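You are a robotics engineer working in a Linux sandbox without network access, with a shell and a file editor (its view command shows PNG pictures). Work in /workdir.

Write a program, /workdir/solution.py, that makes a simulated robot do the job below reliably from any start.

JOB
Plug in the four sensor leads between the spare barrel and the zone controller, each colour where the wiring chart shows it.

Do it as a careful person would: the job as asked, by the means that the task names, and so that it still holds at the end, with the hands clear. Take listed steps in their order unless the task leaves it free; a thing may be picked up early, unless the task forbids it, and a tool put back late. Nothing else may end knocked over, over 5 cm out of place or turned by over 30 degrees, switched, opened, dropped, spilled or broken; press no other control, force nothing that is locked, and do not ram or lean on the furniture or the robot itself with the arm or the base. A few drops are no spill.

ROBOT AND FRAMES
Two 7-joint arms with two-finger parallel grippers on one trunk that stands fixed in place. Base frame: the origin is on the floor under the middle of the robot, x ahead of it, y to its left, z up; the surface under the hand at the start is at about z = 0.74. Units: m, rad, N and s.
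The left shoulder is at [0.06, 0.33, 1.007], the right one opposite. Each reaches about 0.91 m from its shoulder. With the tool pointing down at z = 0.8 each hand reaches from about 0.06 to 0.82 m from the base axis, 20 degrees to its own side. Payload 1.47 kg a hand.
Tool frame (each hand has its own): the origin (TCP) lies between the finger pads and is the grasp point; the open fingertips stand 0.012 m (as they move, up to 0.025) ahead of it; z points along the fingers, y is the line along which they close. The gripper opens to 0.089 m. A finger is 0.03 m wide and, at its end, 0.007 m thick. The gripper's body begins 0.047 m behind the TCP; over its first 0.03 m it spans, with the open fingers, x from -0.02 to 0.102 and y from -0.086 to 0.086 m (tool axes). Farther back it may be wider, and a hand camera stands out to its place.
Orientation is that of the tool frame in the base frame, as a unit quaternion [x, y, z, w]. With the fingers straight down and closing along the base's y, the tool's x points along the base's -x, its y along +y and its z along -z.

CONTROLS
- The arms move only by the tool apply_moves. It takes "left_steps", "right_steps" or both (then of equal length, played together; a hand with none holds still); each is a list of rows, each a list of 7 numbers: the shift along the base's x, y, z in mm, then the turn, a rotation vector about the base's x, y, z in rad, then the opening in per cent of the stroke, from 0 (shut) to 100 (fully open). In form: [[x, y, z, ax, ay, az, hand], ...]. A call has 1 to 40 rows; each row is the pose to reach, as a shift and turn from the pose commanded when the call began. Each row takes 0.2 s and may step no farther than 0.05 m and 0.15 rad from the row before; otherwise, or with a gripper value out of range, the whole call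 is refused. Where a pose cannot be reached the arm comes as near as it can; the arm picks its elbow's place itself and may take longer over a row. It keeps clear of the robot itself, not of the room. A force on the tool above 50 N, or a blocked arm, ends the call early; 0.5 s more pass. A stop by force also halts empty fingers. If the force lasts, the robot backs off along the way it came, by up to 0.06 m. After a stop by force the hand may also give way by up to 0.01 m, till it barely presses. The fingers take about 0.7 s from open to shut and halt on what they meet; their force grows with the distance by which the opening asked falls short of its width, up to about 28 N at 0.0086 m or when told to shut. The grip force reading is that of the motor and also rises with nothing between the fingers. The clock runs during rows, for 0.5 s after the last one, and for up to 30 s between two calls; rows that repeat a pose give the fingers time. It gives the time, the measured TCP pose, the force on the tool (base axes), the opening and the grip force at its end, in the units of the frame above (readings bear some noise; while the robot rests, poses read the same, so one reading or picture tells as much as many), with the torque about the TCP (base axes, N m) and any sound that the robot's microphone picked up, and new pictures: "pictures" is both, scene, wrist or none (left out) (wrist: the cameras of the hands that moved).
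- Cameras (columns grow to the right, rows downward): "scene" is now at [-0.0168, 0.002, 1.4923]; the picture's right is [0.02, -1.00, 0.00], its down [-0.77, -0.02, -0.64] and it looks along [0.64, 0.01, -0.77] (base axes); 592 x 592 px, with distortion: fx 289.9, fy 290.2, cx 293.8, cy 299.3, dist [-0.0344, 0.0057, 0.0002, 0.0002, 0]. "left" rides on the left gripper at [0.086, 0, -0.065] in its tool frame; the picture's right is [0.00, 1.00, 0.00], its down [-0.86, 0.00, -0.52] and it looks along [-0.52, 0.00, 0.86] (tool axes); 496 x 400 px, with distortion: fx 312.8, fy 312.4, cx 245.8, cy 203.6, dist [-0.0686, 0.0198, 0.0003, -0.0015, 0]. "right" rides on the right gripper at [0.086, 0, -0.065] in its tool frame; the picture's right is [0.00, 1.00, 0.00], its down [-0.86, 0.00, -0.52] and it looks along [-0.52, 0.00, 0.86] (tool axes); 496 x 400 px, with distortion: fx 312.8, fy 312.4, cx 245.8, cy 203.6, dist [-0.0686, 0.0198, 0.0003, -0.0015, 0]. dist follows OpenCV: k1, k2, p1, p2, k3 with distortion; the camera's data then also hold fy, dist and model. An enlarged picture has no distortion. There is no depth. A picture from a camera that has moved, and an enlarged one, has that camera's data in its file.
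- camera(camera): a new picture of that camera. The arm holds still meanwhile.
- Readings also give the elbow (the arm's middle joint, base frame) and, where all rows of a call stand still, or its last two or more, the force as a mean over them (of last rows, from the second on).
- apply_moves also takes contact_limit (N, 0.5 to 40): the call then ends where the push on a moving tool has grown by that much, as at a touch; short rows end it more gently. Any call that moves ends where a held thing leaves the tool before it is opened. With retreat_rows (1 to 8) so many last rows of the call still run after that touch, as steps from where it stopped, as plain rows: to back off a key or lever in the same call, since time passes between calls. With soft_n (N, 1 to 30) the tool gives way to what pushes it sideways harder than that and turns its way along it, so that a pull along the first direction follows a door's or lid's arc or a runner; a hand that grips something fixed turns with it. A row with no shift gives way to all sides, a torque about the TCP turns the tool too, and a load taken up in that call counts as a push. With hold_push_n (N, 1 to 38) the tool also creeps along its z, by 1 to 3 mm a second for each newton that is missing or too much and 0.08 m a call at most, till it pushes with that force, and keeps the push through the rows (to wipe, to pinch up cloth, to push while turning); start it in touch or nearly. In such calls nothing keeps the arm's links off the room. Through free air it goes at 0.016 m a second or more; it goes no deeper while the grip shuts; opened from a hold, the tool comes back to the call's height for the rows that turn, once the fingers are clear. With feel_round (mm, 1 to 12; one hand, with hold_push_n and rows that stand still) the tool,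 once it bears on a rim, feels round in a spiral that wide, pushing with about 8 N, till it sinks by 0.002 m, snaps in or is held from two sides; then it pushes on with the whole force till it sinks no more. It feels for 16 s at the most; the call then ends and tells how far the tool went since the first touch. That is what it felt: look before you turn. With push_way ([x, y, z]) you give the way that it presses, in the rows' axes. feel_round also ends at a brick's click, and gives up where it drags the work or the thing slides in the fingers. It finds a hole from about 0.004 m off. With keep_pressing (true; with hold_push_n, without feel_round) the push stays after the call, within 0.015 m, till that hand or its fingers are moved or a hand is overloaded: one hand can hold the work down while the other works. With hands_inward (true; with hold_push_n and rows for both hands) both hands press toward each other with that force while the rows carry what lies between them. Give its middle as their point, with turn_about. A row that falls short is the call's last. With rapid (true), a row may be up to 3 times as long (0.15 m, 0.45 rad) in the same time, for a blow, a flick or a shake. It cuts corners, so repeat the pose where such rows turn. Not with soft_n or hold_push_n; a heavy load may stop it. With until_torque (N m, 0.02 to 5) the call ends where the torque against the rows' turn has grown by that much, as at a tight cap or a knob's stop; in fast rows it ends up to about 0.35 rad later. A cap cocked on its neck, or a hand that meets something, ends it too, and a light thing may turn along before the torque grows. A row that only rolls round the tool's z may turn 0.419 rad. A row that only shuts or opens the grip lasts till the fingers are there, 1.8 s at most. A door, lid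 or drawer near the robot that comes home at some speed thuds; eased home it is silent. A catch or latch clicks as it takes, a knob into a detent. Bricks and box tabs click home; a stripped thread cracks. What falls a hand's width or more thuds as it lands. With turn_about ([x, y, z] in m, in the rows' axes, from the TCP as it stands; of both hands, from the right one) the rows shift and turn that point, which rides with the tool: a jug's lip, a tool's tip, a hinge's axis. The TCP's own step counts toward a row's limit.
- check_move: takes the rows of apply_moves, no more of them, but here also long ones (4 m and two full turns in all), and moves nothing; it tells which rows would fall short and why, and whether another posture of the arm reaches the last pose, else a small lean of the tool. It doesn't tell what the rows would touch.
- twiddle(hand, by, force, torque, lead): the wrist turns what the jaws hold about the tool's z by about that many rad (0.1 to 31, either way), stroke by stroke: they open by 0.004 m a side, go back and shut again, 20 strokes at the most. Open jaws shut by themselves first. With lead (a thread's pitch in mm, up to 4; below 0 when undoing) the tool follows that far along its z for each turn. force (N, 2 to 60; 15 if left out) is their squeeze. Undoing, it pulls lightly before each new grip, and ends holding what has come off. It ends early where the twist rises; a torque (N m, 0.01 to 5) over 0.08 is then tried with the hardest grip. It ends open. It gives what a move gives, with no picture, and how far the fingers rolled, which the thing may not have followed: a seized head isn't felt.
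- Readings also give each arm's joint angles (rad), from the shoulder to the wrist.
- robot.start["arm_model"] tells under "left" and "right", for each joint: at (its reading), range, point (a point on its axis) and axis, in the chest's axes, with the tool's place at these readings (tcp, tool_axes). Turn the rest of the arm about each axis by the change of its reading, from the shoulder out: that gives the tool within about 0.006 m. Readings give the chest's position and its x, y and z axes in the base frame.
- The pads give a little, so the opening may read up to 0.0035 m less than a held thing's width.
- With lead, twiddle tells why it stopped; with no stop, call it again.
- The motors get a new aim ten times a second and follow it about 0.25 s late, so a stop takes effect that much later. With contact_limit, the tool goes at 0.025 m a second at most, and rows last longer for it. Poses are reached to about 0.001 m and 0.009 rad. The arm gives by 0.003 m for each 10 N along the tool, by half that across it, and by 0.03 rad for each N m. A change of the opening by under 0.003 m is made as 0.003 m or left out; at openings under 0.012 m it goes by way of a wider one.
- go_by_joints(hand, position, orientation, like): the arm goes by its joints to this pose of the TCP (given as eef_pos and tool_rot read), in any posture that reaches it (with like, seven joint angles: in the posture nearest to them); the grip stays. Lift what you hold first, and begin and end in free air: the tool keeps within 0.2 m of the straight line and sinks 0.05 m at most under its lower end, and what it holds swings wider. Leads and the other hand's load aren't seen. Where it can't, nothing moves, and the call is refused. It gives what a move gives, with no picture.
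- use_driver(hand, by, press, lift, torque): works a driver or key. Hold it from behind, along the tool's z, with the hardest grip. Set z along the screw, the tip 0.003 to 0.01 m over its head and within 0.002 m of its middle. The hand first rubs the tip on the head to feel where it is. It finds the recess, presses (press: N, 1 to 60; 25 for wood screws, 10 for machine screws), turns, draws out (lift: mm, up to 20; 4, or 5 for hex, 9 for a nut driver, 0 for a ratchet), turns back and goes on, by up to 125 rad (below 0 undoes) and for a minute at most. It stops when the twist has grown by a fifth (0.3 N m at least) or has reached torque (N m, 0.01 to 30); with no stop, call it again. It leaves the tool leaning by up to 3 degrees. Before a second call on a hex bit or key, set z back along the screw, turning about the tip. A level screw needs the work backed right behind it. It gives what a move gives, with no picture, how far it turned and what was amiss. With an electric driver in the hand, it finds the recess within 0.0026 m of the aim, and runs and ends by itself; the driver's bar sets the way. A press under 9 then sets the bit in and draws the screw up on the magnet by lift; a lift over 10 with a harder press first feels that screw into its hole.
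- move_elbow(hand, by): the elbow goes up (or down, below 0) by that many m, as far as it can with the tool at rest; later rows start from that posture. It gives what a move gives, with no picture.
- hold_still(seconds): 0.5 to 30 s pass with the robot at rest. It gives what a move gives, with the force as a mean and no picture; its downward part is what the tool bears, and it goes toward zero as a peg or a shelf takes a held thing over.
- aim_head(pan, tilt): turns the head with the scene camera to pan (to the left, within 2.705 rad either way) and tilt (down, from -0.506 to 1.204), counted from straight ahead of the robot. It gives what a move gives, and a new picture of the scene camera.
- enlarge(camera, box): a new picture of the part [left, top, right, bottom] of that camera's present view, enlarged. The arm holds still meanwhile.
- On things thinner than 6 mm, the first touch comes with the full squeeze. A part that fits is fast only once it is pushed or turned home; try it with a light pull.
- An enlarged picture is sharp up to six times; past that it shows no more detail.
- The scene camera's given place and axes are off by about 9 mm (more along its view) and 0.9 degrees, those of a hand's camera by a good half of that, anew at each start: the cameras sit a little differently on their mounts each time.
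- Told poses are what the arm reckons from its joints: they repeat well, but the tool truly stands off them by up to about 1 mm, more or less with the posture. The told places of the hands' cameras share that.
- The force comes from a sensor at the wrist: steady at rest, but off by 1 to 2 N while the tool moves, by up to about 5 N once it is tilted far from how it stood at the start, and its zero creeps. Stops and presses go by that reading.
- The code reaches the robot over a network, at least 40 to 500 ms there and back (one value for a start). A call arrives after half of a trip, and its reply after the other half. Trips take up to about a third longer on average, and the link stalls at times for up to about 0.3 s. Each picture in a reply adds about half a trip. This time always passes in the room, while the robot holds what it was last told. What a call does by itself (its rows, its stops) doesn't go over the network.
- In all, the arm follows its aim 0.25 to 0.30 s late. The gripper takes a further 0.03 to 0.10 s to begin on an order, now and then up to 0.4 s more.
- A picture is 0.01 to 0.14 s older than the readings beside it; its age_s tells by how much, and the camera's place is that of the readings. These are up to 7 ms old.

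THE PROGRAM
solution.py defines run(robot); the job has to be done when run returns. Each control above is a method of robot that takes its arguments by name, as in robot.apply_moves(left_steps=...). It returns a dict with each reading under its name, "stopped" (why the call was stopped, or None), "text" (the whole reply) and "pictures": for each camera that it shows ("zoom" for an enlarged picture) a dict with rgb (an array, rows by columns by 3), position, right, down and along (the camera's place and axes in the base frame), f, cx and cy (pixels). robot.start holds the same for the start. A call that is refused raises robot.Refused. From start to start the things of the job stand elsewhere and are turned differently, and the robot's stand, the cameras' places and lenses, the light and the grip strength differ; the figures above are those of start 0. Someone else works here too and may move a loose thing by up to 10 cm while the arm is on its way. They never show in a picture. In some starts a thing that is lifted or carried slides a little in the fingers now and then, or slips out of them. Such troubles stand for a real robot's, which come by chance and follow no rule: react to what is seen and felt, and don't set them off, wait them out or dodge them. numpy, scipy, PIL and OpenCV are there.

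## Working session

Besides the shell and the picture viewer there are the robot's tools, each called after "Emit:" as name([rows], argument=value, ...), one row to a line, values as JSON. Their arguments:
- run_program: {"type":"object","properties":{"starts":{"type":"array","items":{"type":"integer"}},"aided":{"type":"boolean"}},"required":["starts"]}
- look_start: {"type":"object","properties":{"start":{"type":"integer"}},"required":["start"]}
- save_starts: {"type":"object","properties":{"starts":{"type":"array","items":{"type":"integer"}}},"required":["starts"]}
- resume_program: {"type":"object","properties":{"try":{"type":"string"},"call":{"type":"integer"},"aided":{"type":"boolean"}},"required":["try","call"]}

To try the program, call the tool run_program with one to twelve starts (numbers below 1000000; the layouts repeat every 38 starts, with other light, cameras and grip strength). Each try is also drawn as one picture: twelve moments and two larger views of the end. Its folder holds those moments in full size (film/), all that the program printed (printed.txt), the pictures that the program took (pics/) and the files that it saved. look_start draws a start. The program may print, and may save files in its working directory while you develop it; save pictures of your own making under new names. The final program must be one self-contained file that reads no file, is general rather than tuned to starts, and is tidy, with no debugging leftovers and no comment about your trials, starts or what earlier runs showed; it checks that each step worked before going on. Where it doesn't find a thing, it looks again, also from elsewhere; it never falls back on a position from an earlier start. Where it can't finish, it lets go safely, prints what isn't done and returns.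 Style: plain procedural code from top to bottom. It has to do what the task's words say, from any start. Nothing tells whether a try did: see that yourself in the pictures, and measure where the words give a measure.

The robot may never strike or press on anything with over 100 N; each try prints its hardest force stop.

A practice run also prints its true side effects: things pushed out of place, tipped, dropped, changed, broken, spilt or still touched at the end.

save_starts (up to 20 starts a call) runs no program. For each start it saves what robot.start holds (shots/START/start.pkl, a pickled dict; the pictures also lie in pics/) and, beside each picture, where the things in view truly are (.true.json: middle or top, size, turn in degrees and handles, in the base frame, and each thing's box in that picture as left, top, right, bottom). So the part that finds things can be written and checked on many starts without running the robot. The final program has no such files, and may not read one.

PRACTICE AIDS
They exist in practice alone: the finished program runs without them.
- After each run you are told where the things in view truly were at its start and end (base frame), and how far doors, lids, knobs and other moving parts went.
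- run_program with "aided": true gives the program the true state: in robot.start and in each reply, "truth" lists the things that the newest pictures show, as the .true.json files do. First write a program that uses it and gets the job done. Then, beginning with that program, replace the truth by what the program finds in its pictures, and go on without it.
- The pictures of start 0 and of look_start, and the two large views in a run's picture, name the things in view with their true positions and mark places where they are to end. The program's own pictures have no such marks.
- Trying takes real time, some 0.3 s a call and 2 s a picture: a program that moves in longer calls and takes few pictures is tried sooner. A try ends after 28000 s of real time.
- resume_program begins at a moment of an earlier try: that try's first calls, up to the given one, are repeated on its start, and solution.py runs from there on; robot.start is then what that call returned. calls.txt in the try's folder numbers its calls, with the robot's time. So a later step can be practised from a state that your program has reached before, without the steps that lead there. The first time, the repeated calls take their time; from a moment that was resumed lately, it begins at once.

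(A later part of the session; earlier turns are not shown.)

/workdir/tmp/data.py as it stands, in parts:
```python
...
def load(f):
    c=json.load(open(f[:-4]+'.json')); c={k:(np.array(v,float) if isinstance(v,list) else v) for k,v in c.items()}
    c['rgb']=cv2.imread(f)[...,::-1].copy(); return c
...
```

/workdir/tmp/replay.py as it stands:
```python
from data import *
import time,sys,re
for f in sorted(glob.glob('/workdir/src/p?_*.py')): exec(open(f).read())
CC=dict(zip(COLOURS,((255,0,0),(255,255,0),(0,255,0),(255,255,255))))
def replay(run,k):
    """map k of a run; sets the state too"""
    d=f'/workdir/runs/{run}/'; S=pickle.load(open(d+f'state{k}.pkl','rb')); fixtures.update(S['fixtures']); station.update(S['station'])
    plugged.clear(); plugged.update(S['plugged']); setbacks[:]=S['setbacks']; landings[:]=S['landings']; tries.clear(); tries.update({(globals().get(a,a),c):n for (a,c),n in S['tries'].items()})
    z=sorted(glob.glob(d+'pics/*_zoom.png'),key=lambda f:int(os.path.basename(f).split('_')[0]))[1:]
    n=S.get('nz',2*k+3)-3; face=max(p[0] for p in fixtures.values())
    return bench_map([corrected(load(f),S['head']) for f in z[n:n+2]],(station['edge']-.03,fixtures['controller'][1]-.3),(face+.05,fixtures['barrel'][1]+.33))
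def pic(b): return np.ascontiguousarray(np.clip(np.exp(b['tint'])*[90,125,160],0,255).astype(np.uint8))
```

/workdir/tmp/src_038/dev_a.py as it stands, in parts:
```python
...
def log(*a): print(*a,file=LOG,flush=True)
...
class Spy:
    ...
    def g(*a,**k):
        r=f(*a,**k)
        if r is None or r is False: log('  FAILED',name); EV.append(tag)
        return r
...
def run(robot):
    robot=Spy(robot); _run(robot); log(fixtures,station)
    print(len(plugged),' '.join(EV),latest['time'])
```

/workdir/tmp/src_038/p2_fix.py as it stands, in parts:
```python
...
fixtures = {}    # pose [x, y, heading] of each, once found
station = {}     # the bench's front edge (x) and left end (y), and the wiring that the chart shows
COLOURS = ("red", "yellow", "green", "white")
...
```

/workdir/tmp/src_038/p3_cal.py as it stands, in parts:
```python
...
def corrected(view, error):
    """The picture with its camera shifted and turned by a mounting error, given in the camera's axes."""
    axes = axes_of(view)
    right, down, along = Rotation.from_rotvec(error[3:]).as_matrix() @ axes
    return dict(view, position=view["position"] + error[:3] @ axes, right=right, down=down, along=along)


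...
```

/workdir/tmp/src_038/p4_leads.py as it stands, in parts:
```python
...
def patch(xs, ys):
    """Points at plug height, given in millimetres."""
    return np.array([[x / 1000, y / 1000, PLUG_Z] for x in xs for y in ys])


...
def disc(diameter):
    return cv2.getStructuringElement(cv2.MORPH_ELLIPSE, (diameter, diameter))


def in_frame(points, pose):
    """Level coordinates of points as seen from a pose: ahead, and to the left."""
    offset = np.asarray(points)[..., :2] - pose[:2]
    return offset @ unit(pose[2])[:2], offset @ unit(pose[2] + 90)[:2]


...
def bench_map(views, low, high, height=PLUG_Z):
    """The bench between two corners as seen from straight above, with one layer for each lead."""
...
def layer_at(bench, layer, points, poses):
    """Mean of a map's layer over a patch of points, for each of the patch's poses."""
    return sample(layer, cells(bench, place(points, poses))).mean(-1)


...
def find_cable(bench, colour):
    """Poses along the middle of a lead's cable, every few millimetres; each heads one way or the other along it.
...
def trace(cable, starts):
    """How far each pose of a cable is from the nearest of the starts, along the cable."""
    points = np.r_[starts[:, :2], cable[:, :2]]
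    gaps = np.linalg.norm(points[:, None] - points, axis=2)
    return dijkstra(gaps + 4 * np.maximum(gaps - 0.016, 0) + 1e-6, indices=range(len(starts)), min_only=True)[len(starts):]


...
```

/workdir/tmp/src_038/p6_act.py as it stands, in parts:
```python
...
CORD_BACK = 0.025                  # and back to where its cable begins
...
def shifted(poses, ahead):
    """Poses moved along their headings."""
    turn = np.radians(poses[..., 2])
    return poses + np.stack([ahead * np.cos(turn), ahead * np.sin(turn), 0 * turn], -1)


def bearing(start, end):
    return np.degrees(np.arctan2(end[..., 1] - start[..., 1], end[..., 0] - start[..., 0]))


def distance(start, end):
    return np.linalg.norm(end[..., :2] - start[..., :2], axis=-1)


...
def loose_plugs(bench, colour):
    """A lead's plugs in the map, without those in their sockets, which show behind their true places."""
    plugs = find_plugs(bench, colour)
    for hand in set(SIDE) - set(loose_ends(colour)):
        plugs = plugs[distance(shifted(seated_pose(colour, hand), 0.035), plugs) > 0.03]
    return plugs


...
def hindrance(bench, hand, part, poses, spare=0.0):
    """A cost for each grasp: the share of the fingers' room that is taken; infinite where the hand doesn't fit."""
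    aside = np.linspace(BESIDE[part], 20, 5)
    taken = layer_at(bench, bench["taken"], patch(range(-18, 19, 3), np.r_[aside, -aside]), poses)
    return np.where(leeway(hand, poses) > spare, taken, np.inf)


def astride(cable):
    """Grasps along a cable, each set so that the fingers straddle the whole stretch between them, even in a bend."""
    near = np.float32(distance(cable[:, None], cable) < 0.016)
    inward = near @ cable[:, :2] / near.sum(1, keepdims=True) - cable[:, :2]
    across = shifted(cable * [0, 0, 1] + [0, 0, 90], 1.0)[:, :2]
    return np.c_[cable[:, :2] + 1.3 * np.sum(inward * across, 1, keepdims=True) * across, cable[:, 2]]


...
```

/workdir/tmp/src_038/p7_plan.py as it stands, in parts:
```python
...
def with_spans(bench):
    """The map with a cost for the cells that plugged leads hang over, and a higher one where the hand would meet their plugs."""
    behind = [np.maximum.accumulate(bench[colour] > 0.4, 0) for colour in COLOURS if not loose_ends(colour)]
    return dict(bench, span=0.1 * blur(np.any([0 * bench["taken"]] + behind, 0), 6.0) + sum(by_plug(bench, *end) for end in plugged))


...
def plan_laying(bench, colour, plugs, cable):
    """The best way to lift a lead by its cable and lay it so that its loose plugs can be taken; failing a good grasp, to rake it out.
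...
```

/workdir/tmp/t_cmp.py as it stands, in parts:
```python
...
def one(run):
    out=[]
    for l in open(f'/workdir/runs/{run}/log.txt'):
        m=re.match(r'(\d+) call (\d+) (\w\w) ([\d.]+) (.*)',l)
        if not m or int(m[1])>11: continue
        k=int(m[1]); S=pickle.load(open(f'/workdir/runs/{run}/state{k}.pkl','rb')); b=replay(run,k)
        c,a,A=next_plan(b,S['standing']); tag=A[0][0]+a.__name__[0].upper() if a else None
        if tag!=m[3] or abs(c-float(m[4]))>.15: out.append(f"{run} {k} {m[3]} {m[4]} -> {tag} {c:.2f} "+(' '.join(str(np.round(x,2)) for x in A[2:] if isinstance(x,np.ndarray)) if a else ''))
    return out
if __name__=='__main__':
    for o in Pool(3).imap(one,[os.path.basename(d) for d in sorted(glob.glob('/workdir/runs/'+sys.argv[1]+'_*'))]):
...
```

Emit:
run_program(starts=[83,132,116,98,93,99,111,96,82,91,54,72])

```text
start 83: the program ran to its end; ended at 806 s after 342 calls; force stops 0; side effects: none; picture: runs/038_start83/film.png
truly, at the start (base frame, m): red sensor lead middle [0.252, 0.191, 0.743]; red sensor plug middle [0.262, 0.042, 0.746], turned 133.0 degrees; red sensor plug middle [0.305, 0.051, 0.746], turned -170.0 degrees; yellow sensor lead middle [0.322, -0.219, 0.744]; yellow sensor plug middle [0.271, -0.079, 0.746], turned -172.0 degrees; yellow sensor plug middle [0.313, -0.071, 0.746], turned -172.0 degrees; green sensor lead middle [0.503, 0.027, 0.743]; green sensor plug middle [0.454, -0.1, 0.746], turned 59.0 degrees; green sensor plug middle [0.49, -0.125, 0.746], turned 115.0 degrees; white sensor lead middle [0.337, -0.308, 0.743]; white sensor plug middle [0.355, -0.164, 0.747], turned -178.0 degrees; white sensor plug middle [0.399, -0.169, 0.746], turned -9.0 degrees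; red scrap tray middle [0.325, -0.532, 0.755], turned -90.0 degrees
truly, at the end (base frame, m): red sensor lead middle [0.427, -0.011, 0.761]; red sensor plug middle [0.498, 0.192, 0.802], turned -91.0 degrees; red sensor plug middle [0.498, -0.217, 0.778], turned -98.0 degrees; yellow sensor lead middle [0.408, -0.015, 0.768]; yellow sensor plug middle [0.498, -0.159, 0.778], turned 94.0 degrees; yellow sensor plug middle [0.498, 0.126, 0.802], turned 91.0 degrees; green sensor lead middle [0.426, -0.142, 0.771]; green sensor plug middle [0.498, 0.06, 0.802], turned 92.0 degrees; green sensor plug middle [0.498, -0.333, 0.778], turned 90.0 degrees; white sensor lead middle [0.407, -0.147, 0.761]; white sensor plug middle [0.498, -0.276, 0.778], turned -88.0 degrees; white sensor plug middle [0.498, -0.006, 0.802], turned 88.0 degrees; red scrap tray middle [0.325, -0.532, 0.755], turned -90.0 degrees; red tape gun middle [0.389, 0.562, 0.769], turned 5.0 degrees; brass die middle [0.36, -0.717, 0.848], turned -90.0 degrees; knurled die nut middle [0.36, -0.717, 0.811], turned -90.0 degrees
8 wL wC gR gR gL gC rC yC 805.0

start 132: the program ran to its end; ended at 601 s after 281 calls; force stops 0; side effects: sensor lead white b on the floor; picture: runs/038_start132/film.png
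truly, at the start (base frame, m): red sensor lead middle [0.371, 0.193, 0.743]; red sensor plug middle [0.319, 0.053, 0.746], turned 109.0 degrees; red sensor plug middle [0.362, 0.043, 0.746], turned 165.0 degrees; yellow sensor lead middle [0.406, -0.295, 0.743]; yellow sensor plug middle [0.32, -0.173, 0.746], turned -157.0 degrees; yellow sensor plug middle [0.36, -0.154, 0.746], turned -158.0 degrees; green sensor lead middle [0.53, 0.171, 0.743]; green sensor plug middle [0.464, 0.037, 0.746], turned 150.0 degrees; green sensor plug middle [0.507, 0.024, 0.746], turned 4.0 degrees; white sensor lead middle [0.531, -0.306, 0.743]; white sensor plug middle [0.503, -0.174, 0.746], turned -160.0 degrees; white sensor plug middle [0.542, -0.155, 0.746], turned 31.0 degrees; red scrap tray middle [0.375, -0.482, 0.755], turned -90.0 degrees
truly, at the end (base frame, m): red sensor lead middle [0.477, 0.039, 0.763]; red sensor plug middle [0.548, 0.242, 0.802], turned -91.0 degrees; red sensor plug middle [0.548, -0.168, 0.778], turned -91.0 degrees; yellow sensor lead middle [0.437, 0.031, 0.766]; yellow sensor plug middle [0.548, -0.11, 0.778], turned -90.0 degrees; yellow sensor plug middle [0.548, 0.176, 0.802], turned 58.0 degrees; green sensor lead middle [0.468, -0.086, 0.764]; green sensor plug middle [0.548, 0.11, 0.802], turned -92.0 degrees; green sensor plug middle [0.548, -0.284, 0.778], turned 89.0 degrees; white sensor lead middle [0.274, -0.065, 0.022]; white sensor plug middle [0.188, -0.058, 0.053], turned 139.0 degrees; brass die middle [0.41, -0.667, 0.848], turned -90.0 degrees; red scrap tray middle [0.375, -0.482, 0.755], turned -90.0 degrees; knurled die nut middle [0.41, -0.667, 0.811], turned -90.0 degrees; red tape gun middle [0.439, 0.612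, 0.769], turned 5.0 degrees; die head leaflet middle [0.599, -0.707, 0.873], turned -90.0 degrees
Not done: the white lead isn't plugged into socket 4 of the barrel.
Not done: the white lead isn't plugged into socket C of the controller.
6 gR gL gC rC yC wL 594.0

start 116: the program ran to its end; ended at 727 s after 337 calls; force stops 0; side effects: none; picture: runs/038_start116/film.png
truly, at the start (base frame, m): red sensor lead middle [0.465, 0.255, 0.744]; red sensor plug middle [0.381, 0.132, 0.746], turned 156.0 degrees; red sensor plug middle [0.421, 0.112, 0.746], turned 148.0 degrees; yellow sensor lead middle [0.413, -0.303, 0.743]; yellow sensor plug middle [0.375, -0.158, 0.746], turned -177.0 degrees; yellow sensor plug middle [0.419, -0.154, 0.746], turned -178.0 degrees; green sensor lead middle [0.463, 0.161, 0.743]; green sensor plug middle [0.439, 0.011, 0.746], turned 166.0 degrees; green sensor plug middle [0.483, 0.016, 0.746], turned 3.0 degrees; white sensor lead middle [0.513, -0.319, 0.743]; white sensor plug middle [0.492, -0.198, 0.746], turned -153.0 degrees; white sensor plug middle [0.528, -0.173, 0.746], turned 49.0 degrees; red scrap tray middle [0.425, -0.482, 0.755], turned -90.0 degrees
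truly, at the end (base frame, m): red sensor lead middle [0.526, 0.038, 0.765]; red sensor plug middle [0.598, 0.242, 0.802], turned 128.0 degrees; red sensor plug middle [0.598, -0.168, 0.778], turned 91.0 degrees; yellow sensor lead middle [0.497, 0.039, 0.762]; yellow sensor plug middle [0.598, -0.11, 0.778], turned 85.0 degrees; yellow sensor plug middle [0.598, 0.176, 0.802], turned 88.0 degrees; green sensor lead middle [0.524, -0.088, 0.764]; green sensor plug middle [0.598, 0.11, 0.802], turned -91.0 degrees; green sensor plug middle [0.598, -0.284, 0.778], turned 93.0 degrees; white sensor lead middle [0.51, -0.064, 0.761]; white sensor plug middle [0.598, -0.226, 0.778], turned -86.0 degrees; white sensor plug middle [0.598, 0.044, 0.802], turned 88.0 degrees; red scrap tray middle [0.425, -0.483, 0.755], turned -91.0 degrees; brass die middle [0.46, -0.667, 0.848], turned -90.0 degrees; knurled die nut middle [0.46, -0.667, 0.811], turned -90.0 degrees; red tape gun middle [0.489, 0.612, 0.769], turned 5.0 degrees
8 gL (low) gC rC yC wL wC x 726.2

start 98: the program ran to its end; ended at 774 s after 350 calls; force stops 0; side effects: none; picture: runs/038_start98/film.png
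truly, at the start (base frame, m): red sensor lead middle [0.524, 0.29, 0.743]; red sensor plug middle [0.483, 0.147, 0.746], turned 104.0 degrees; red sensor plug middle [0.527, 0.141, 0.746], turned 171.0 degrees; yellow sensor lead middle [0.463, -0.201, 0.743]; yellow sensor plug middle [0.375, -0.081, 0.746], turned -155.0 degrees; yellow sensor plug middle [0.413, -0.06, 0.746], turned -156.0 degrees; green sensor lead middle [0.559, 0.128, 0.743]; green sensor plug middle [0.599, -0.015, 0.746], turned -169.0 degrees; green sensor plug middle [0.639, 0.003, 0.746], turned 169.0 degrees; white sensor lead middle [0.544, -0.325, 0.743]; white sensor plug middle [0.548, -0.179, 0.746], turned 162.0 degrees; white sensor plug middle [0.592, -0.185, 0.746], turned 31.0 degrees
truly, at the end (base frame, m): red sensor lead middle [0.584, 0.037, 0.762]; red sensor plug middle [0.648, 0.242, 0.802], turned -91.0 degrees; red sensor plug middle [0.648, -0.167, 0.778], turned 91.0 degrees; yellow sensor lead middle [0.53, 0.028, 0.775]; yellow sensor plug middle [0.648, -0.11, 0.778], turned -89.0 degrees; yellow sensor plug middle [0.648, 0.177, 0.802], turned 34.0 degrees; green sensor lead middle [0.561, -0.084, 0.765]; green sensor plug middle [0.648, 0.11, 0.802], turned -98.0 degrees; green sensor plug middle [0.648, -0.283, 0.778], turned 91.0 degrees; white sensor lead middle [0.568, -0.078, 0.761]; white sensor plug middle [0.648, -0.226, 0.778], turned -34.0 degrees; white sensor plug middle [0.648, 0.045, 0.802], turned 89.0 degrees; red scrap tray middle [0.475, -0.486, 0.755], turned -93.0 degrees; brass die middle [0.51, -0.666, 0.848], turned -90.0 degrees; knurled die nut middle [0.51, -0.666, 0.811], turned -90.0 degrees; red tape gun middle [0.539,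 0.612, 0.769], turned 5.0 degrees
8 wL wC rL rC gL gC yC 773.5

start 93: the program ran to its end; ended at 954 s after 396 calls; force stops 0; side effects: none; picture: runs/038_start93/film.png
truly, at the start (base frame, m): red sensor lead middle [0.329, 0.261, 0.743]; red sensor plug middle [0.257, 0.127, 0.746], turned 120.0 degrees; red sensor plug middle [0.299, 0.117, 0.747], turned 169.0 degrees; yellow sensor lead middle [0.27, -0.261, 0.743]; yellow sensor plug middle [0.23, -0.116, 0.747], turned -114.0 degrees; yellow sensor plug middle [0.275, -0.112, 0.747], turned -110.0 degrees; green sensor lead middle [0.335, 0.269, 0.745]; green sensor plug middle [0.376, 0.126, 0.746], turned -155.0 degrees; green sensor plug middle [0.415, 0.143, 0.746], turned -160.0 degrees; white sensor lead middle [0.302, -0.089, 0.743]; white sensor plug middle [0.359, 0.048, 0.746], turned -18.0 degrees; white sensor plug middle [0.397, 0.025, 0.746], turned 26.0 degrees; empty spool middle [0.798, -0.268, 0.963], turned 93.0 degrees; red scrap tray middle [0.325, -0.432, 0.755], turned -90.0 degrees
truly, at the end (base frame, m): red sensor lead middle [0.43, 0.088, 0.763]; red sensor plug middle [0.498, 0.292, 0.802], turned -91.0 degrees; red sensor plug middle [0.498, -0.117, 0.778], turned -94.0 degrees; yellow sensor lead middle [0.393, 0.062, 0.775]; yellow sensor plug middle [0.498, 0.226, 0.802], turned -92.0 degrees; yellow sensor plug middle [0.498, -0.06, 0.778], turned 90.0 degrees; green sensor lead middle [0.431, -0.037, 0.764]; green sensor plug middle [0.498, 0.16, 0.802], turned -94.0 degrees; green sensor plug middle [0.498, -0.233, 0.778], turned 91.0 degrees; white sensor lead middle [0.388, -0.037, 0.76]; white sensor plug middle [0.498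, -0.176, 0.778], turned 86.0 degrees; white sensor plug middle [0.498, 0.094, 0.802], turned 89.0 degrees; brass die middle [0.36, -0.617, 0.848], turned -90.0 degrees; knurled die nut middle [0.36, -0.617, 0.811], turned -90.0 degrees; red scrap tray middle [0.325, -0.432, 0.755], turned -90.0 degrees; red tape gun middle [0.389, 0.662, 0.769], turned 5.0 degrees
8 gL wL gL gC rC wL wC yL (low) (EDGE) (EDGE) yC 954.1

start 99: the program ran to its end; ended at 643 s after 305 calls; force stops 0; side effects: none; picture: runs/038_start99/film.png
truly, at the start (base frame, m): red sensor lead middle [0.218, 0.145, 0.743]; red sensor plug middle [0.24, -0.003, 0.747], turned -165.0 degrees; red sensor plug middle [0.282, 0.01, 0.747], turned -165.0 degrees; yellow sensor lead middle [0.287, -0.364, 0.743]; yellow sensor plug middle [0.266, -0.214, 0.746], turned 174.0 degrees; yellow sensor plug middle [0.309, -0.22, 0.746], turned 0.0 degrees; green sensor lead middle [0.409, 0.111, 0.743]; green sensor plug middle [0.334, -0.018, 0.746], turned 146.0 degrees; green sensor plug middle [0.375, -0.034, 0.746], turned -1.0 degrees; white sensor lead middle [0.357, -0.334, 0.743]; white sensor plug middle [0.383, -0.19, 0.746], turned -14.0 degrees; white sensor plug middle [0.425, -0.2, 0.746], turned 153.0 degrees
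truly, at the end (base frame, m): red sensor lead middle [0.407, -0.015, 0.774]; red sensor plug middle [0.498, 0.192, 0.802], turned -90.0 degrees; red sensor plug middle [0.498, -0.217, 0.778], turned -93.0 degrees; yellow sensor lead middle [0.385, -0.02, 0.768]; yellow sensor plug middle [0.498, -0.16, 0.778], turned -90.0 degrees; yellow sensor plug middle [0.498, 0.126, 0.802], turned 84.0 degrees; green sensor lead middle [0.426, -0.137, 0.763]; green sensor plug middle [0.498, 0.06, 0.802], turned 97.0 degrees; green sensor plug middle [0.498, -0.333, 0.778], turned 91.0 degrees; white sensor lead middle [0.374, -0.144, 0.769]; white sensor plug middle [0.498, -0.276, 0.778], turned -87.0 degrees; white sensor plug middle [0.498, -0.006, 0.802], turned 86.0 degrees; red scrap tray middle [0.325, -0.549, 0.755], turned -80.0 degrees; red tape gun middle [0.389, 0.562, 0.769], turned 5.0 degrees; brass die middle [0.36, -0.717, 0.848], turned -90.0 degrees; knurled die nut middle [0.36, -0.717, 0.811], turned -90.0 degrees
8 gC wL wC rC yC 642.4

start 111: the program ran to its end; ended at 714 s after 340 calls; force stops 0; side effects: none; picture: runs/038_start111/film.png
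truly, at the start (base frame, m): red sensor lead middle [0.268, 0.212, 0.742]; red sensor plug middle [0.302, 0.066, 0.746], turned -159.0 degrees; red sensor plug middle [0.343, 0.083, 0.746], turned -159.0 degrees; yellow sensor lead middle [0.355, -0.274, 0.743]; yellow sensor plug middle [0.331, -0.128, 0.746], turned -5.0 degrees; yellow sensor plug middle [0.375, -0.125, 0.746], turned 4.0 degrees; green sensor lead middle [0.503, 0.201, 0.743]; green sensor plug middle [0.476, 0.055, 0.746], turned 166.0 degrees; green sensor plug middle [0.52, 0.053, 0.746], turned 19.0 degrees; white sensor lead middle [0.399, -0.283, 0.745]; white sensor plug middle [0.462, -0.147, 0.746], turned 149.0 degrees; white sensor plug middle [0.498, -0.172, 0.746], turned 147.0 degrees; red scrap tray middle [0.375, -0.482, 0.755], turned -90.0 degrees
truly, at the end (base frame, m): red sensor lead middle [0.488, 0.044, 0.759]; red sensor plug middle [0.548, 0.242, 0.802], turned -91.0 degrees; red sensor plug middle [0.548, -0.167, 0.778], turned -94.0 degrees; yellow sensor lead middle [0.474, -0.009, 0.775]; yellow sensor plug middle [0.548, -0.11, 0.778], turned -82.0 degrees; yellow sensor plug middle [0.548, 0.176, 0.802], turned -65.0 degrees; green sensor lead middle [0.477, -0.076, 0.765]; green sensor plug middle [0.548, 0.11, 0.802], turned -97.0 degrees; green sensor plug middle [0.548, -0.283, 0.778], turned -93.0 degrees; white sensor lead middle [0.487, -0.08, 0.759]; white sensor plug middle [0.548, -0.225, 0.778], turned 87.0 degrees; white sensor plug middle [0.548, 0.044, 0.802], turned 89.0 degrees; red scrap tray middle [0.375, -0.482, 0.755], turned -90.0 degrees; brass die middle [0.41, -0.667, 0.848], turned -90.0 degrees; knurled die nut middle [0.41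, -0.667, 0.811], turned -90.0 degrees; red tape gun middle [0.439, 0.612, 0.769], turned 5.0 degrees
8 wL (take) wL (look) (take) wC gL gC rC x yC 714.0

start 96: the program ran to its end; ended at 1153 s after 524 calls; force stops 0; side effects: none; picture: runs/038_start96/film.png
truly, at the start (base frame, m): red sensor lead middle [0.289, 0.172, 0.743]; red sensor plug middle [0.331, 0.028, 0.746], turned -178.0 degrees; red sensor plug middle [0.37, 0.047, 0.746], turned -158.0 degrees; yellow sensor lead middle [0.305, -0.282, 0.743]; yellow sensor plug middle [0.302, -0.133, 0.746], turned 169.0 degrees; yellow sensor plug middle [0.346, -0.139, 0.746], turned 168.0 degrees; green sensor lead middle [0.519, 0.135, 0.743]; green sensor plug middle [0.462, 0.002, 0.746], turned 131.0 degrees; green sensor plug middle [0.502, -0.016, 0.746], turned 57.0 degrees; white sensor lead middle [0.517, -0.366, 0.743]; white sensor plug middle [0.461, -0.236, 0.746], turned -159.0 degrees; white sensor plug middle [0.5, -0.215, 0.746], turned 39.0 degrees
truly, at the end (base frame, m): red sensor lead middle [0.484, -0.012, 0.759]; red sensor plug middle [0.548, 0.192, 0.802], turned -90.0 degrees; red sensor plug middle [0.548, -0.217, 0.778], turned -96.0 degrees; yellow sensor lead middle [0.442, -0.024, 0.762]; yellow sensor plug middle [0.548, -0.16, 0.778], turned -89.0 degrees; yellow sensor plug middle [0.548, 0.126, 0.802], turned -84.0 degrees; green sensor lead middle [0.502, -0.123, 0.778]; green sensor plug middle [0.548, 0.06, 0.802], turned 90.0 degrees; green sensor plug middle [0.548, -0.333, 0.778], turned 89.0 degrees; white sensor lead middle [0.435, -0.117, 0.774]; white sensor plug middle [0.548, -0.276, 0.778], turned -84.0 degrees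; white sensor plug middle [0.548, -0.006, 0.802], turned 89.0 degrees; red scrap tray middle [0.375, -0.532, 0.755], turned -90.0 degrees; red tape gun middle [0.439, 0.562, 0.769], turned 5.0 degrees; brass die middle [0.41, -0.717, 0.848], turned -90.0 degrees; knurled die nut middle [0.41, -0.717, 0.811], turned -90.0 degrees
8 gL rC gL (low) (take) gR gL gC x x x (plug) (low) gC x x x x (plug) gC yC wL wL wC 1153.1

start 82: the program ran to its end; ended at 828 s after 361 calls; force stops 0; side effects: none; picture: runs/038_start82/film.png
truly, at the start (base frame, m): red sensor lead middle [0.398, 0.398, 0.743]; red sensor plug middle [0.344, 0.259, 0.746], turned 19.0 degrees; red sensor plug middle [0.372, 0.253, 0.746], turned 168.0 degrees; yellow sensor lead middle [0.351, -0.173, 0.743]; yellow sensor plug middle [0.336, -0.032, 0.746], turned -178.0 degrees; yellow sensor plug middle [0.38, -0.028, 0.746], turned -178.0 degrees; green sensor lead middle [0.464, 0.298, 0.743]; green sensor plug middle [0.481, 0.151, 0.746], turned 28.0 degrees; green sensor plug middle [0.524, 0.16, 0.746], turned 67.0 degrees; white sensor lead middle [0.337, -0.03, 0.743]; white sensor plug middle [0.399, 0.106, 0.746], turned 122.0 degrees; white sensor plug middle [0.436, 0.082, 0.746], turned 1.0 degrees; red scrap tray middle [0.375, -0.332, 0.755], turned -90.0 degrees
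truly, at the end (base frame, m): red sensor lead middle [0.455, 0.188, 0.768]; red sensor plug middle [0.548, 0.392, 0.802], turned -91.0 degrees; red sensor plug middle [0.548, -0.017, 0.778], turned 92.0 degrees; yellow sensor lead middle [0.434, 0.202, 0.764]; yellow sensor plug middle [0.548, 0.04, 0.778], turned 87.0 degrees; yellow sensor plug middle [0.548, 0.326, 0.802], turned 89.0 degrees; green sensor lead middle [0.471, 0.065, 0.767]; green sensor plug middle [0.548, 0.26, 0.802], turned -90.0 degrees; green sensor plug middle [0.548, -0.133, 0.778], turned 92.0 degrees; white sensor lead middle [0.447, 0.056, 0.758]; white sensor plug middle [0.548, -0.076, 0.778], turned -83.0 degrees; white sensor plug middle [0.548, 0.194, 0.802], turned 89.0 degrees; brass die middle [0.41, -0.517, 0.848], turned -90.0 degrees; knurled die nut middle [0.41, -0.517, 0.811], turned -90.0 degrees; red scrap tray middle [0.375, -0.332, 0.755], turned -90.0 degrees; die head leaflet middle [0.599, -0.557, 0.873], turned -90.0 degrees
8 wL wC gL (low) gC rL rC yL yC 827.4

start 91: the program ran to its end; ended at 1018 s after 411 calls; force stops 0; side effects: none; picture: runs/038_start91/film.png
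truly, at the start (base frame, m): red sensor lead middle [0.367, 0.229, 0.743]; red sensor plug middle [0.302, 0.094, 0.746], turned 104.0 degrees; red sensor plug middle [0.344, 0.081, 0.746], turned 159.0 degrees; yellow sensor lead middle [0.418, -0.276, 0.743]; yellow sensor plug middle [0.327, -0.157, 0.746], turned -155.0 degrees; yellow sensor plug middle [0.366, -0.136, 0.746], turned -156.0 degrees; green sensor lead middle [0.478, 0.236, 0.743]; green sensor plug middle [0.467, 0.087, 0.746], turned 172.0 degrees; green sensor plug middle [0.511, 0.09, 0.746], turned 26.0 degrees; white sensor lead middle [0.473, -0.045, 0.744]; white sensor plug middle [0.517, -0.009, 0.746], turned 30.0 degrees; white sensor plug middle [0.557, 0.013, 0.746], turned -157.0 degrees; red scrap tray middle [0.375, -0.432, 0.755], turned -90.0 degrees
truly, at the end (base frame, m): red sensor lead middle [0.48, 0.091, 0.762]; red sensor plug middle [0.548, 0.292, 0.802], turned -91.0 degrees; red sensor plug middle [0.548, -0.117, 0.778], turned -94.0 degrees; yellow sensor lead middle [0.445, 0.081, 0.762]; yellow sensor plug middle [0.548, -0.06, 0.778], turned -89.0 degrees; yellow sensor plug middle [0.548, 0.226, 0.802], turned -80.0 degrees; green sensor lead middle [0.478, -0.036, 0.758]; green sensor plug middle [0.548, 0.16, 0.802], turned -94.0 degrees; green sensor plug middle [0.548, -0.233, 0.778], turned 92.0 degrees; white sensor lead middle [0.463, -0.007, 0.775]; white sensor plug middle [0.548, -0.176, 0.778], turned -87.0 degrees; white sensor plug middle [0.548, 0.094, 0.802], turned 88.0 degrees; brass die middle [0.41, -0.617, 0.848], turned -90.0 degrees; knurled die nut middle [0.41, -0.617, 0.811], turned -90.0 degrees; red scrap tray middle [0.375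, -0.432, 0.755], turned -90.0 degrees; red tape gun middle [0.439, 0.662, 0.769], turned 5.0 degrees
8 rC gL gC x yC wL (EDGE) wL wL wL wC 1017.3

start 54: the program ran to its end; ended at 803 s after 352 calls; force stops 0; side effects: none; picture: runs/038_start54/film.png
truly, at the start (base frame, m): red sensor lead middle [0.497, 0.246, 0.744]; red sensor plug middle [0.392, 0.139, 0.746], turned -31.0 degrees; red sensor plug middle [0.437, 0.108, 0.747], turned -61.0 degrees; yellow sensor lead middle [0.484, -0.26, 0.743]; yellow sensor plug middle [0.412, -0.129, 0.746], turned -163.0 degrees; yellow sensor plug middle [0.453, -0.114, 0.746], turned -164.0 degrees; green sensor lead middle [0.46, 0.166, 0.743]; green sensor plug middle [0.411, 0.025, 0.746], turned 171.0 degrees; green sensor plug middle [0.459, 0.017, 0.746], turned 172.0 degrees; white sensor lead middle [0.574, -0.096, 0.743]; white sensor plug middle [0.583, 0.053, 0.746], turned 157.0 degrees; white sensor plug middle [0.626, 0.044, 0.746], turned 4.0 degrees
truly, at the end (base frame, m): red sensor lead middle [0.576, 0.089, 0.763]; red sensor plug middle [0.648, 0.292, 0.802], turned -90.0 degrees; red sensor plug middle [0.648, -0.117, 0.778], turned 90.0 degrees; yellow sensor lead middle [0.559, 0.079, 0.761]; yellow sensor plug middle [0.648, -0.06, 0.778], turned -81.0 degrees; yellow sensor plug middle [0.648, 0.226, 0.802], turned 90.0 degrees; green sensor lead middle [0.566, -0.031, 0.782]; green sensor plug middle [0.648, 0.161, 0.802], turned -90.0 degrees; green sensor plug middle [0.648, -0.233, 0.778], turned 89.0 degrees; white sensor lead middle [0.535, -0.046, 0.759]; white sensor plug middle [0.648, -0.176, 0.778], turned -87.0 degrees; white sensor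 plug middle [0.648, 0.095, 0.802], turned 90.0 degrees; brass die middle [0.51, -0.616, 0.848], turned -90.0 degrees; red scrap tray middle [0.475, -0.432, 0.755], turned -90.0 degrees; knurled die nut middle [0.51, -0.616, 0.811], turned -90.0 degrees; red tape gun middle [0.539, 0.662, 0.769], turned 5.0 degrees
8 rL rL rC yC wL wC gC 802.6

start 72: the program ran to its end; ended at 733 s after 342 calls; force stops 0; side effects: none; picture: runs/038_start72/film.png
truly, at the start (base frame, m): red sensor lead middle [0.393, 0.239, 0.743]; red sensor plug middle [0.419, 0.091, 0.746], turned 140.0 degrees; red sensor plug middle [0.46, 0.105, 0.746], turned -165.0 degrees; yellow sensor lead middle [0.485, -0.176, 0.743]; yellow sensor plug middle [0.401, -0.052, 0.746], turned -158.0 degrees; yellow sensor plug middle [0.441, -0.033, 0.746], turned -159.0 degrees; green sensor lead middle [0.518, 0.294, 0.743]; green sensor plug middle [0.545, 0.148, 0.746], turned -173.0 degrees; green sensor plug middle [0.587, 0.162, 0.746], turned 40.0 degrees; white sensor lead middle [0.627, -0.161, 0.743]; white sensor plug middle [0.578, -0.028, 0.746], turned -160.0 degrees; white sensor plug middle [0.618, -0.009, 0.746], turned 35.0 degrees; red scrap tray middle [0.475, -0.432, 0.755], turned -90.0 degrees
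truly, at the end (base frame, m): red sensor lead middle [0.577, 0.089, 0.764]; red sensor plug middle [0.648, 0.292, 0.802], turned -90.0 degrees; red sensor plug middle [0.648, -0.117, 0.778], turned -92.0 degrees; yellow sensor lead middle [0.554, 0.074, 0.762]; yellow sensor plug middle [0.648, -0.06, 0.778], turned -89.0 degrees; yellow sensor plug middle [0.648, 0.226, 0.802], turned -84.0 degrees; green sensor lead middle [0.561, -0.033, 0.775]; green sensor plug middle [0.648, 0.16, 0.802], turned -91.0 degrees; green sensor plug middle [0.648, -0.234, 0.778], turned -91.0 degrees; white sensor lead middle [0.533, -0.027, 0.761]; white sensor plug middle [0.648, -0.176, 0.778], turned 69.0 degrees; white sensor plug middle [0.648, 0.094, 0.802], turned 89.0 degrees; brass die middle [0.51, -0.617, 0.848], turned -90.0 degrees; red scrap tray middle [0.475, -0.432, 0.755], turned -90.0 degrees; knurled die nut middle [0.51, -0.617, 0.811], turned -90.0 degrees; red tape gun middle [0.539, 0.662, 0.769], turned 5.0 degrees
8 rC yC wR wL wC gL gC 732.9
```

```bash
cd /workdir; sed -n '/^5 call/,$p' runs/038_start132/log.txt | cut -c1-200 | head -14; awk '$1>=250' runs/038_start132/calls.txt | tr '\n' ';'; echo; ls runs/038_start132/pics | tail -12 | tr '\n' ' '; cd tmp; python - <<'E'
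from replay import *
d='/workdir/runs/038_start132/'
z=sorted(glob.glob(d+'pics/*_zoom.png'),key=lambda f:int(os.path.basename(f).split('_')[0]))
S=pickle.load(open(d+'state5.pkl','rb')); n=S['nz']
ims=[cv2.resize(cv2.imread(f),(520,380)) for f in z[n-2:n+4]]
cv2.imwrite('v132.png',np.vstack([np.hstack(ims[0::2]),np.hstack(ims[1::2])])[:380])
E
```

```text
5 call 248 wL 1.35 right (0.487 -0.348 -283) (0.352 -0.001 1) (0.277 -0.333 -193)
    256 r  [0.4906, -0.3518, 0.7658] 78 -0 0 o 0.0033 
    260 r  [0.3066, -0.2013, 0.9939] 168 0 0 o 0.0033 
    261 r  [0.2769, -0.3337, 0.8052] 167 0 0 o 0.0033 
  on_edge False 1053 0 0.080
    267 r  [0.2768, -0.3334, 0.8497] 168 0 0 o 0.0221  heard: thud
    268 r  [0.2873, -0.3906, 0.94] 168 0 0 o 0.0221  heard: thud, thud
6 call 272 END []
7 call 275 END []
8 call 278 END []
9 call 281 END []
{'barrel': array([ 0.5595,  0.142 , -0.5   ]), 'controller': array([ 0.56 , -0.197, -0.25 ])} {'edge': np.float64(0.23600000000000004), 'end': np.float64(0.322), 'wiring': {'red': {'barrel': 0, 'contr
250 528.5 s apply_moves;251 531.2 s apply_moves;252 531.3 s camera;253 532.2 s apply_moves;254 535.6 s apply_moves;255 538.2 s apply_moves;256 539.3 s apply_moves;257 543.3 s apply_moves;258 556.6 s apply_moves;259 568.5 s apply_moves;260 573.1 s apply_moves;261 577.8 s apply_moves;262 579.2 s apply_moves;263 581.9 s apply_moves;264 582.0 s enlarge;265 582.2 s enlarge;266 583.7 s apply_moves;267 585.5 s apply_moves;268 587.1 s apply_moves;269 590.6 s apply_moves;270 594.0 s apply_moves;271 594.1 s enlarge;272 594.3 s enlarge;273 596.2 s aim_head;274 596.4 s enlarge;275 596.5 s enlarge;276 598.5 s aim_head;277 598.6 s enlarge;278 598.8 s enlarge;279 600.7 s aim_head;280 600.9 s enlarge;281 601.0 s enlarge;
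320_scene.json 320_scene.png 321_zoom.json 321_zoom.png 322_zoom.json 322_zoom.png 323_scene.json 323_scene.png 324_zoom.json 324_zoom.png 325_zoom.json 325_zoom.png 
```

View /workdir/tmp/v132.png

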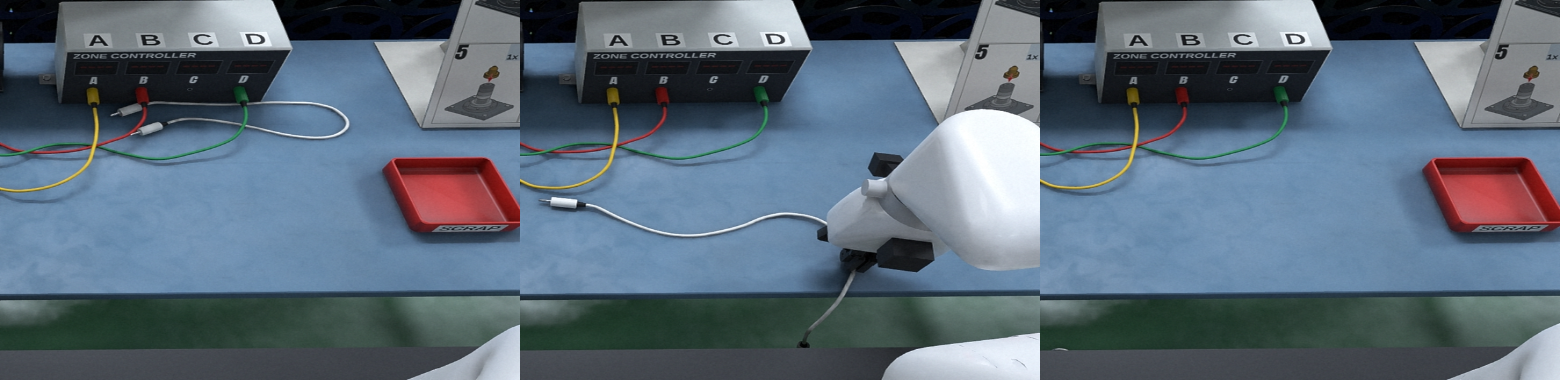

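```bash
cd /workdir/tmp; cat > t_132.py <<'E'
from replay import *
b=with_spans(replay('038_start132',5)); col='white'
p=loose_plugs(b,col); c=find_cable(b,col); print('plugs',np.round(p,3),len(c))
L=trace(c,shifted(p[:2],-CORD_BACK)); g=astride(c); o=np.argsort(np.arctan2(c[:,0]-.52,-(c[:,1]+.25)))
for i in o[::4]: print(np.round(c[i],3),'L %.3f'%L[i],'h %.3f'%hindrance(b,'right','cable',g[i],.003),'span %.2f'%layer_at(b,b['span'],patch((0,),(0,)),g[i]))
_pr=plan_release
def plan_release(bench,room,colour,hand,grasp,trail,ends):
    r=_pr(bench,room,colour,hand,grasp,trail,ends); print(hand,np.round(grasp,3),trail,np.round(ends,3).tolist(),'%.2f'%r[0],r[2]); return r
print(plan_laying(b,col,p[:2],c)[0])
E
python t_132.py
```

```text
plugs [[   0.537   -0.149 -134.   ]] 127
[  0.519  -0.21  110.8  ] L 0.194 h inf span 0.44
[  0.516  -0.204 113.44 ] L 0.187 h inf span 0.50
[  0.508  -0.19  160.328] L 0.179 h inf span 0.50
[  0.496  -0.162 122.001] L 0.198 h inf span 0.66
[  0.493  -0.156 120.923] L 0.201 h inf span 0.76
[  0.496  -0.173 115.234] L 0.199 h inf span 0.54
[ 0.491 -0.332 70.425] L 0.321 h inf span 0.24
[ 0.489 -0.34  73.91 ] L 0.329 h inf span 0.12
[ 0.496 -0.321 66.536] L 0.309 h inf span 0.40
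[ 0.485 -0.356 80.832] L 0.346 h 0.000 span 0.00
[ 0.484 -0.364 86.178] L 0.354 h 0.000 span 0.00
[ 0.506 -0.296 69.009] L 0.282 h inf span 0.42
[ 0.484 -0.376 95.742] L 0.366 h 0.000 span 0.00
[ 0.512 -0.28  72.846] L 0.265 h inf span 0.50
[ 0.512 -0.283 71.27 ] L 0.268 h inf span 0.49
[  0.488  -0.391 115.862] L 0.381 h 0.000 span 0.00
[ 0.516 -0.269 73.785] L 0.253 h inf span 0.50
[  0.495  -0.402 131.814] L 0.394 h 0.000 span 0.00
[  0.503  -0.409 147.656] L 0.405 h 0.008 span 0.00
[  0.513  -0.413 169.117] L 0.415 h inf span 0.00
[ 0.52  -0.252 78.502] L 0.236 h inf span 0.50
[ 0.534 -0.408 27.562] L 0.437 h 0.004 span 0.00
[ 0.544 -0.402 48.152] L 0.449 h inf span 0.00
[ 0.549 -0.392 64.539] L 0.459 h 0.000 span 0.00
[ 0.553 -0.38  77.101] L 0.472 h inf span 0.00
[ 0.555 -0.364 87.687] L 0.488 h inf span 0.00
[ 0.555 -0.348 88.204] L 0.504 h inf span 0.00
[ 0.521 -0.248 79.701] L 0.232 h inf span 0.50
[ 0.536 -0.156 95.3  ] L 0.065 h inf span 0.78
[ 0.522 -0.236 85.202] L 0.220 h inf span 0.36
[  0.532  -0.136 119.729] L 0.051 h inf span 0.90
[  0.521  -0.217 103.264] L 0.201 h inf span 0.33
0.5549460662601107
```

```bash
cd /workdir/tmp; cat > t_lays.py <<'E'
from replay import *
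from multiprocessing import Pool
def one(run):
    d=f'/workdir/runs/{run}/'; out=[]; blocks=[]
    for l in open(d+'log.txt'):
        m=re.match(r'(\d+) call (\d+) (\w)(\w) ([\d.]+) (\w+) \(([^)]*)\) \(([^)]*)\) \(([^)]*)\)',l)
        if re.match(r'\d+ call',l): blocks.append([m,[]])
        elif blocks: blocks[-1][1].append(l)
    z=sorted(glob.glob(d+'pics/*_zoom.png'),key=lambda f:int(os.path.basename(f).split('_')[0]))[1:]
    for m,rest in blocks:
        if not m or m[4]!='L' or not any('on_edge' in r for r in rest): continue
        k=int(m[1]); S=pickle.load(open(d+f'state{k}.pkl','rb')); b=replay(run,k); col=[c for c in COLOURS if c[0]==m[3]][0]
        p=loose_plugs(b,col)[:2]; c=find_cable(b,col); p=p[distance(p[:,None],c).min(1)<.1]; g,top,rel=[np.array(m[i].split(),float) for i in (7,8,9)]
        i=distance(g,c).argmin(); T=trace(c,shifted(p,-CORD_BACK)) if len(p) else np.zeros(len(c)); E=distance(shifted(p,-CORD_BACK)[:,None],c).min(0) if len(p) else T
        n=S['nz']-1; face=max(q[0] for q in fixtures.values())
        h=bench_map([corrected(load(f),S['head']) for f in z[n:n+2]],(station['edge']-.03,fixtures['controller'][1]-.3),(face+.05,fixtures['barrel'][1]+.33))
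        q=loose_plugs(h,col)[:2]; r=np.r_[rel[:2],bearing(rel,top)]
        out.append(f"{run[1:3]}/{run[9:]:3} {k}{m[3]} n{len(p)} Tm{T.max():.2f} T{T[i]:.2f} E{E[i]:.2f} r{rel[0]-station['edge']:.2f} "+' '.join('(%.2f %.2f e%.2f)'%(*in_frame(x,r),x[0]-station['edge']) for x in q))
    return out
if __name__=='__main__':
    for o in Pool(2).imap(one,[os.path.basename(d) for a in sys.argv[1:] for d in sorted(glob.glob('/workdir/runs/'+a+'_*'))]):
        for l in o: print(l,flush=True)
E
python t_lays.py 033 035 038 > lays.txt; wc -l lays.txt; awk '{n=gsub(/\(/,"(");c[n]++} END{for(k in c) print k" plugs seen: "c[k]}' lays.txt; echo; awk '{s=$0; n=gsub(/\(/,"(",s); tm=substr($4,3)+0; t=substr($5,2)+0; if(n<2||$3!="n2"||tm>0.285||tm<0.22||t<0.21) print}' lays.txt
```

```text
94 lays.txt
1 plugs seen: 10
2 plugs seen: 84

33/58  0g n2 Tm0.24 T0.14 E0.14 r0.24 (0.26 -0.01 e0.22) (0.11 -0.10 e0.13)
33/58  5w n2 Tm0.16 T0.14 E0.13 r0.04 (0.13 -0.07 e0.13) (0.26 0.01 e0.08)
33/59  1w n2 Tm0.33 T0.21 E0.21 r0.19 (0.19 -0.08 e0.12) (0.27 0.01 e0.21)
33/73  2y n2 Tm0.25 T0.21 E0.18 r0.22 (0.18 0.06 e0.12)
33/73  3w n1 Tm0.43 T0.24 E0.22 r0.17 (0.23 0.05 e0.09)
33/73  4g n2 Tm0.33 T0.26 E0.23 r0.14 (0.26 0.01 e0.17) (0.21 -0.05 e0.11)
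33/73  7y n2 Tm0.26 T0.21 E0.16 r0.21 (0.15 0.07 e0.09)
33/73  8w n1 Tm0.49 T0.21 E0.20 r0.26 (0.20 0.07 e0.10) (0.26 -0.03 e0.15)
33/73  10y n1 Tm0.47 T0.16 E0.16 r0.19 (0.30 -0.02 e0.19) (0.15 0.08 e0.10)
35/45  7w n2 Tm0.25 T0.24 E0.22 r0.25 (0.08 -0.11 e0.34)
35/55  2g n2 Tm1.66 T0.24 E0.23 r0.24 (0.26 -0.03 e0.14) (0.22 0.05 e0.24)
35/74  2g n2 Tm0.24 T0.20 E0.20 r0.22 (0.28 0.01 e0.14) (0.19 -0.07 e0.09)
35/78  5w n1 Tm0.34 T0.25 E0.14 r0.07 (0.18 -0.12 e0.23)
35/78  6w n1 Tm0.27 T0.25 E0.24 r0.21 (0.22 0.02 e0.11) (0.18 -0.05 e0.19)
35/94  5w n2 Tm0.29 T0.23 E0.21 r0.03 (0.21 0.05 e0.07) (0.25 -0.03 e0.17)
38/116 4w n2 Tm0.72 T0.23 E0.19 r0.07 (0.23 0.02 e0.10) (0.21 -0.05 e0.16)
38/132 5w n1 Tm0.51 T0.34 E0.23 r0.04 (0.30 -0.03 e0.14)
38/91  4w n2 Tm0.26 T0.21 E0.14 r0.05 (0.53 0.19 e-0.00)
38/93  7y n2 Tm0.15 T0.13 E0.13 r0.04 (0.30 0.06 e0.06)
38/96  0g n2 Tm0.24 T0.13 E0.13 r0.27 (0.10 -0.10 e0.15) (0.24 0.01 e0.21)
38/96  4g n2 Tm0.19 T0.04 E0.04 r0.27 (0.02 0.06 e0.20)
38/98  2r n2 Tm0.25 T0.22 E0.22 r0.19 (0.21 0.05 e0.09)
```

```bash
cd /workdir/tmp; cat > t_tray.py <<'E'
from replay import *
rows=[]
for run in ('038_start99','038_start98','038_start116'):
    L=[l.strip() for l in open(f'/workdir/runs/{run}/log.txt') if re.match(r'\d+ call',l)]; prev=None; ims=[]
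    for k,l in enumerate(L):
        b=replay(run,k); t=b['tint']; m=(t[...,0]-t[...,1]>.9)&(b['points'][...,1]<fixtures['controller'][1]-.2); m=cv2.morphologyEx(np.uint8(m),cv2.MORPH_OPEN,disc(9))>0
        c=b['points'][m][:,:2]; c=np.array([c[:,0].mean(),c[:,1].max()])
        im=pic(b)[::-1,::-1][:,-420:].copy()
        if prev is not None and np.linalg.norm(c-prev[0])>.0015: print(run,np.round(prev[0],3),np.round(c,3),L[k-1][:130]); ims=ims or [prev[1],im]
        prev=c,im
    rows+= [i[:400] for i in ims]
cv2.imwrite('vtray.png',np.hstack(rows[:4])[...,::-1])
E
python t_tray.py
```

```text
038_start98 [ 0.485 -0.428] [ 0.486 -0.431] 0 call 18 wL 2.35 right (0.551 -0.416 -144) (0.426 0.117 1) (0.521 -0.206 -164)
```

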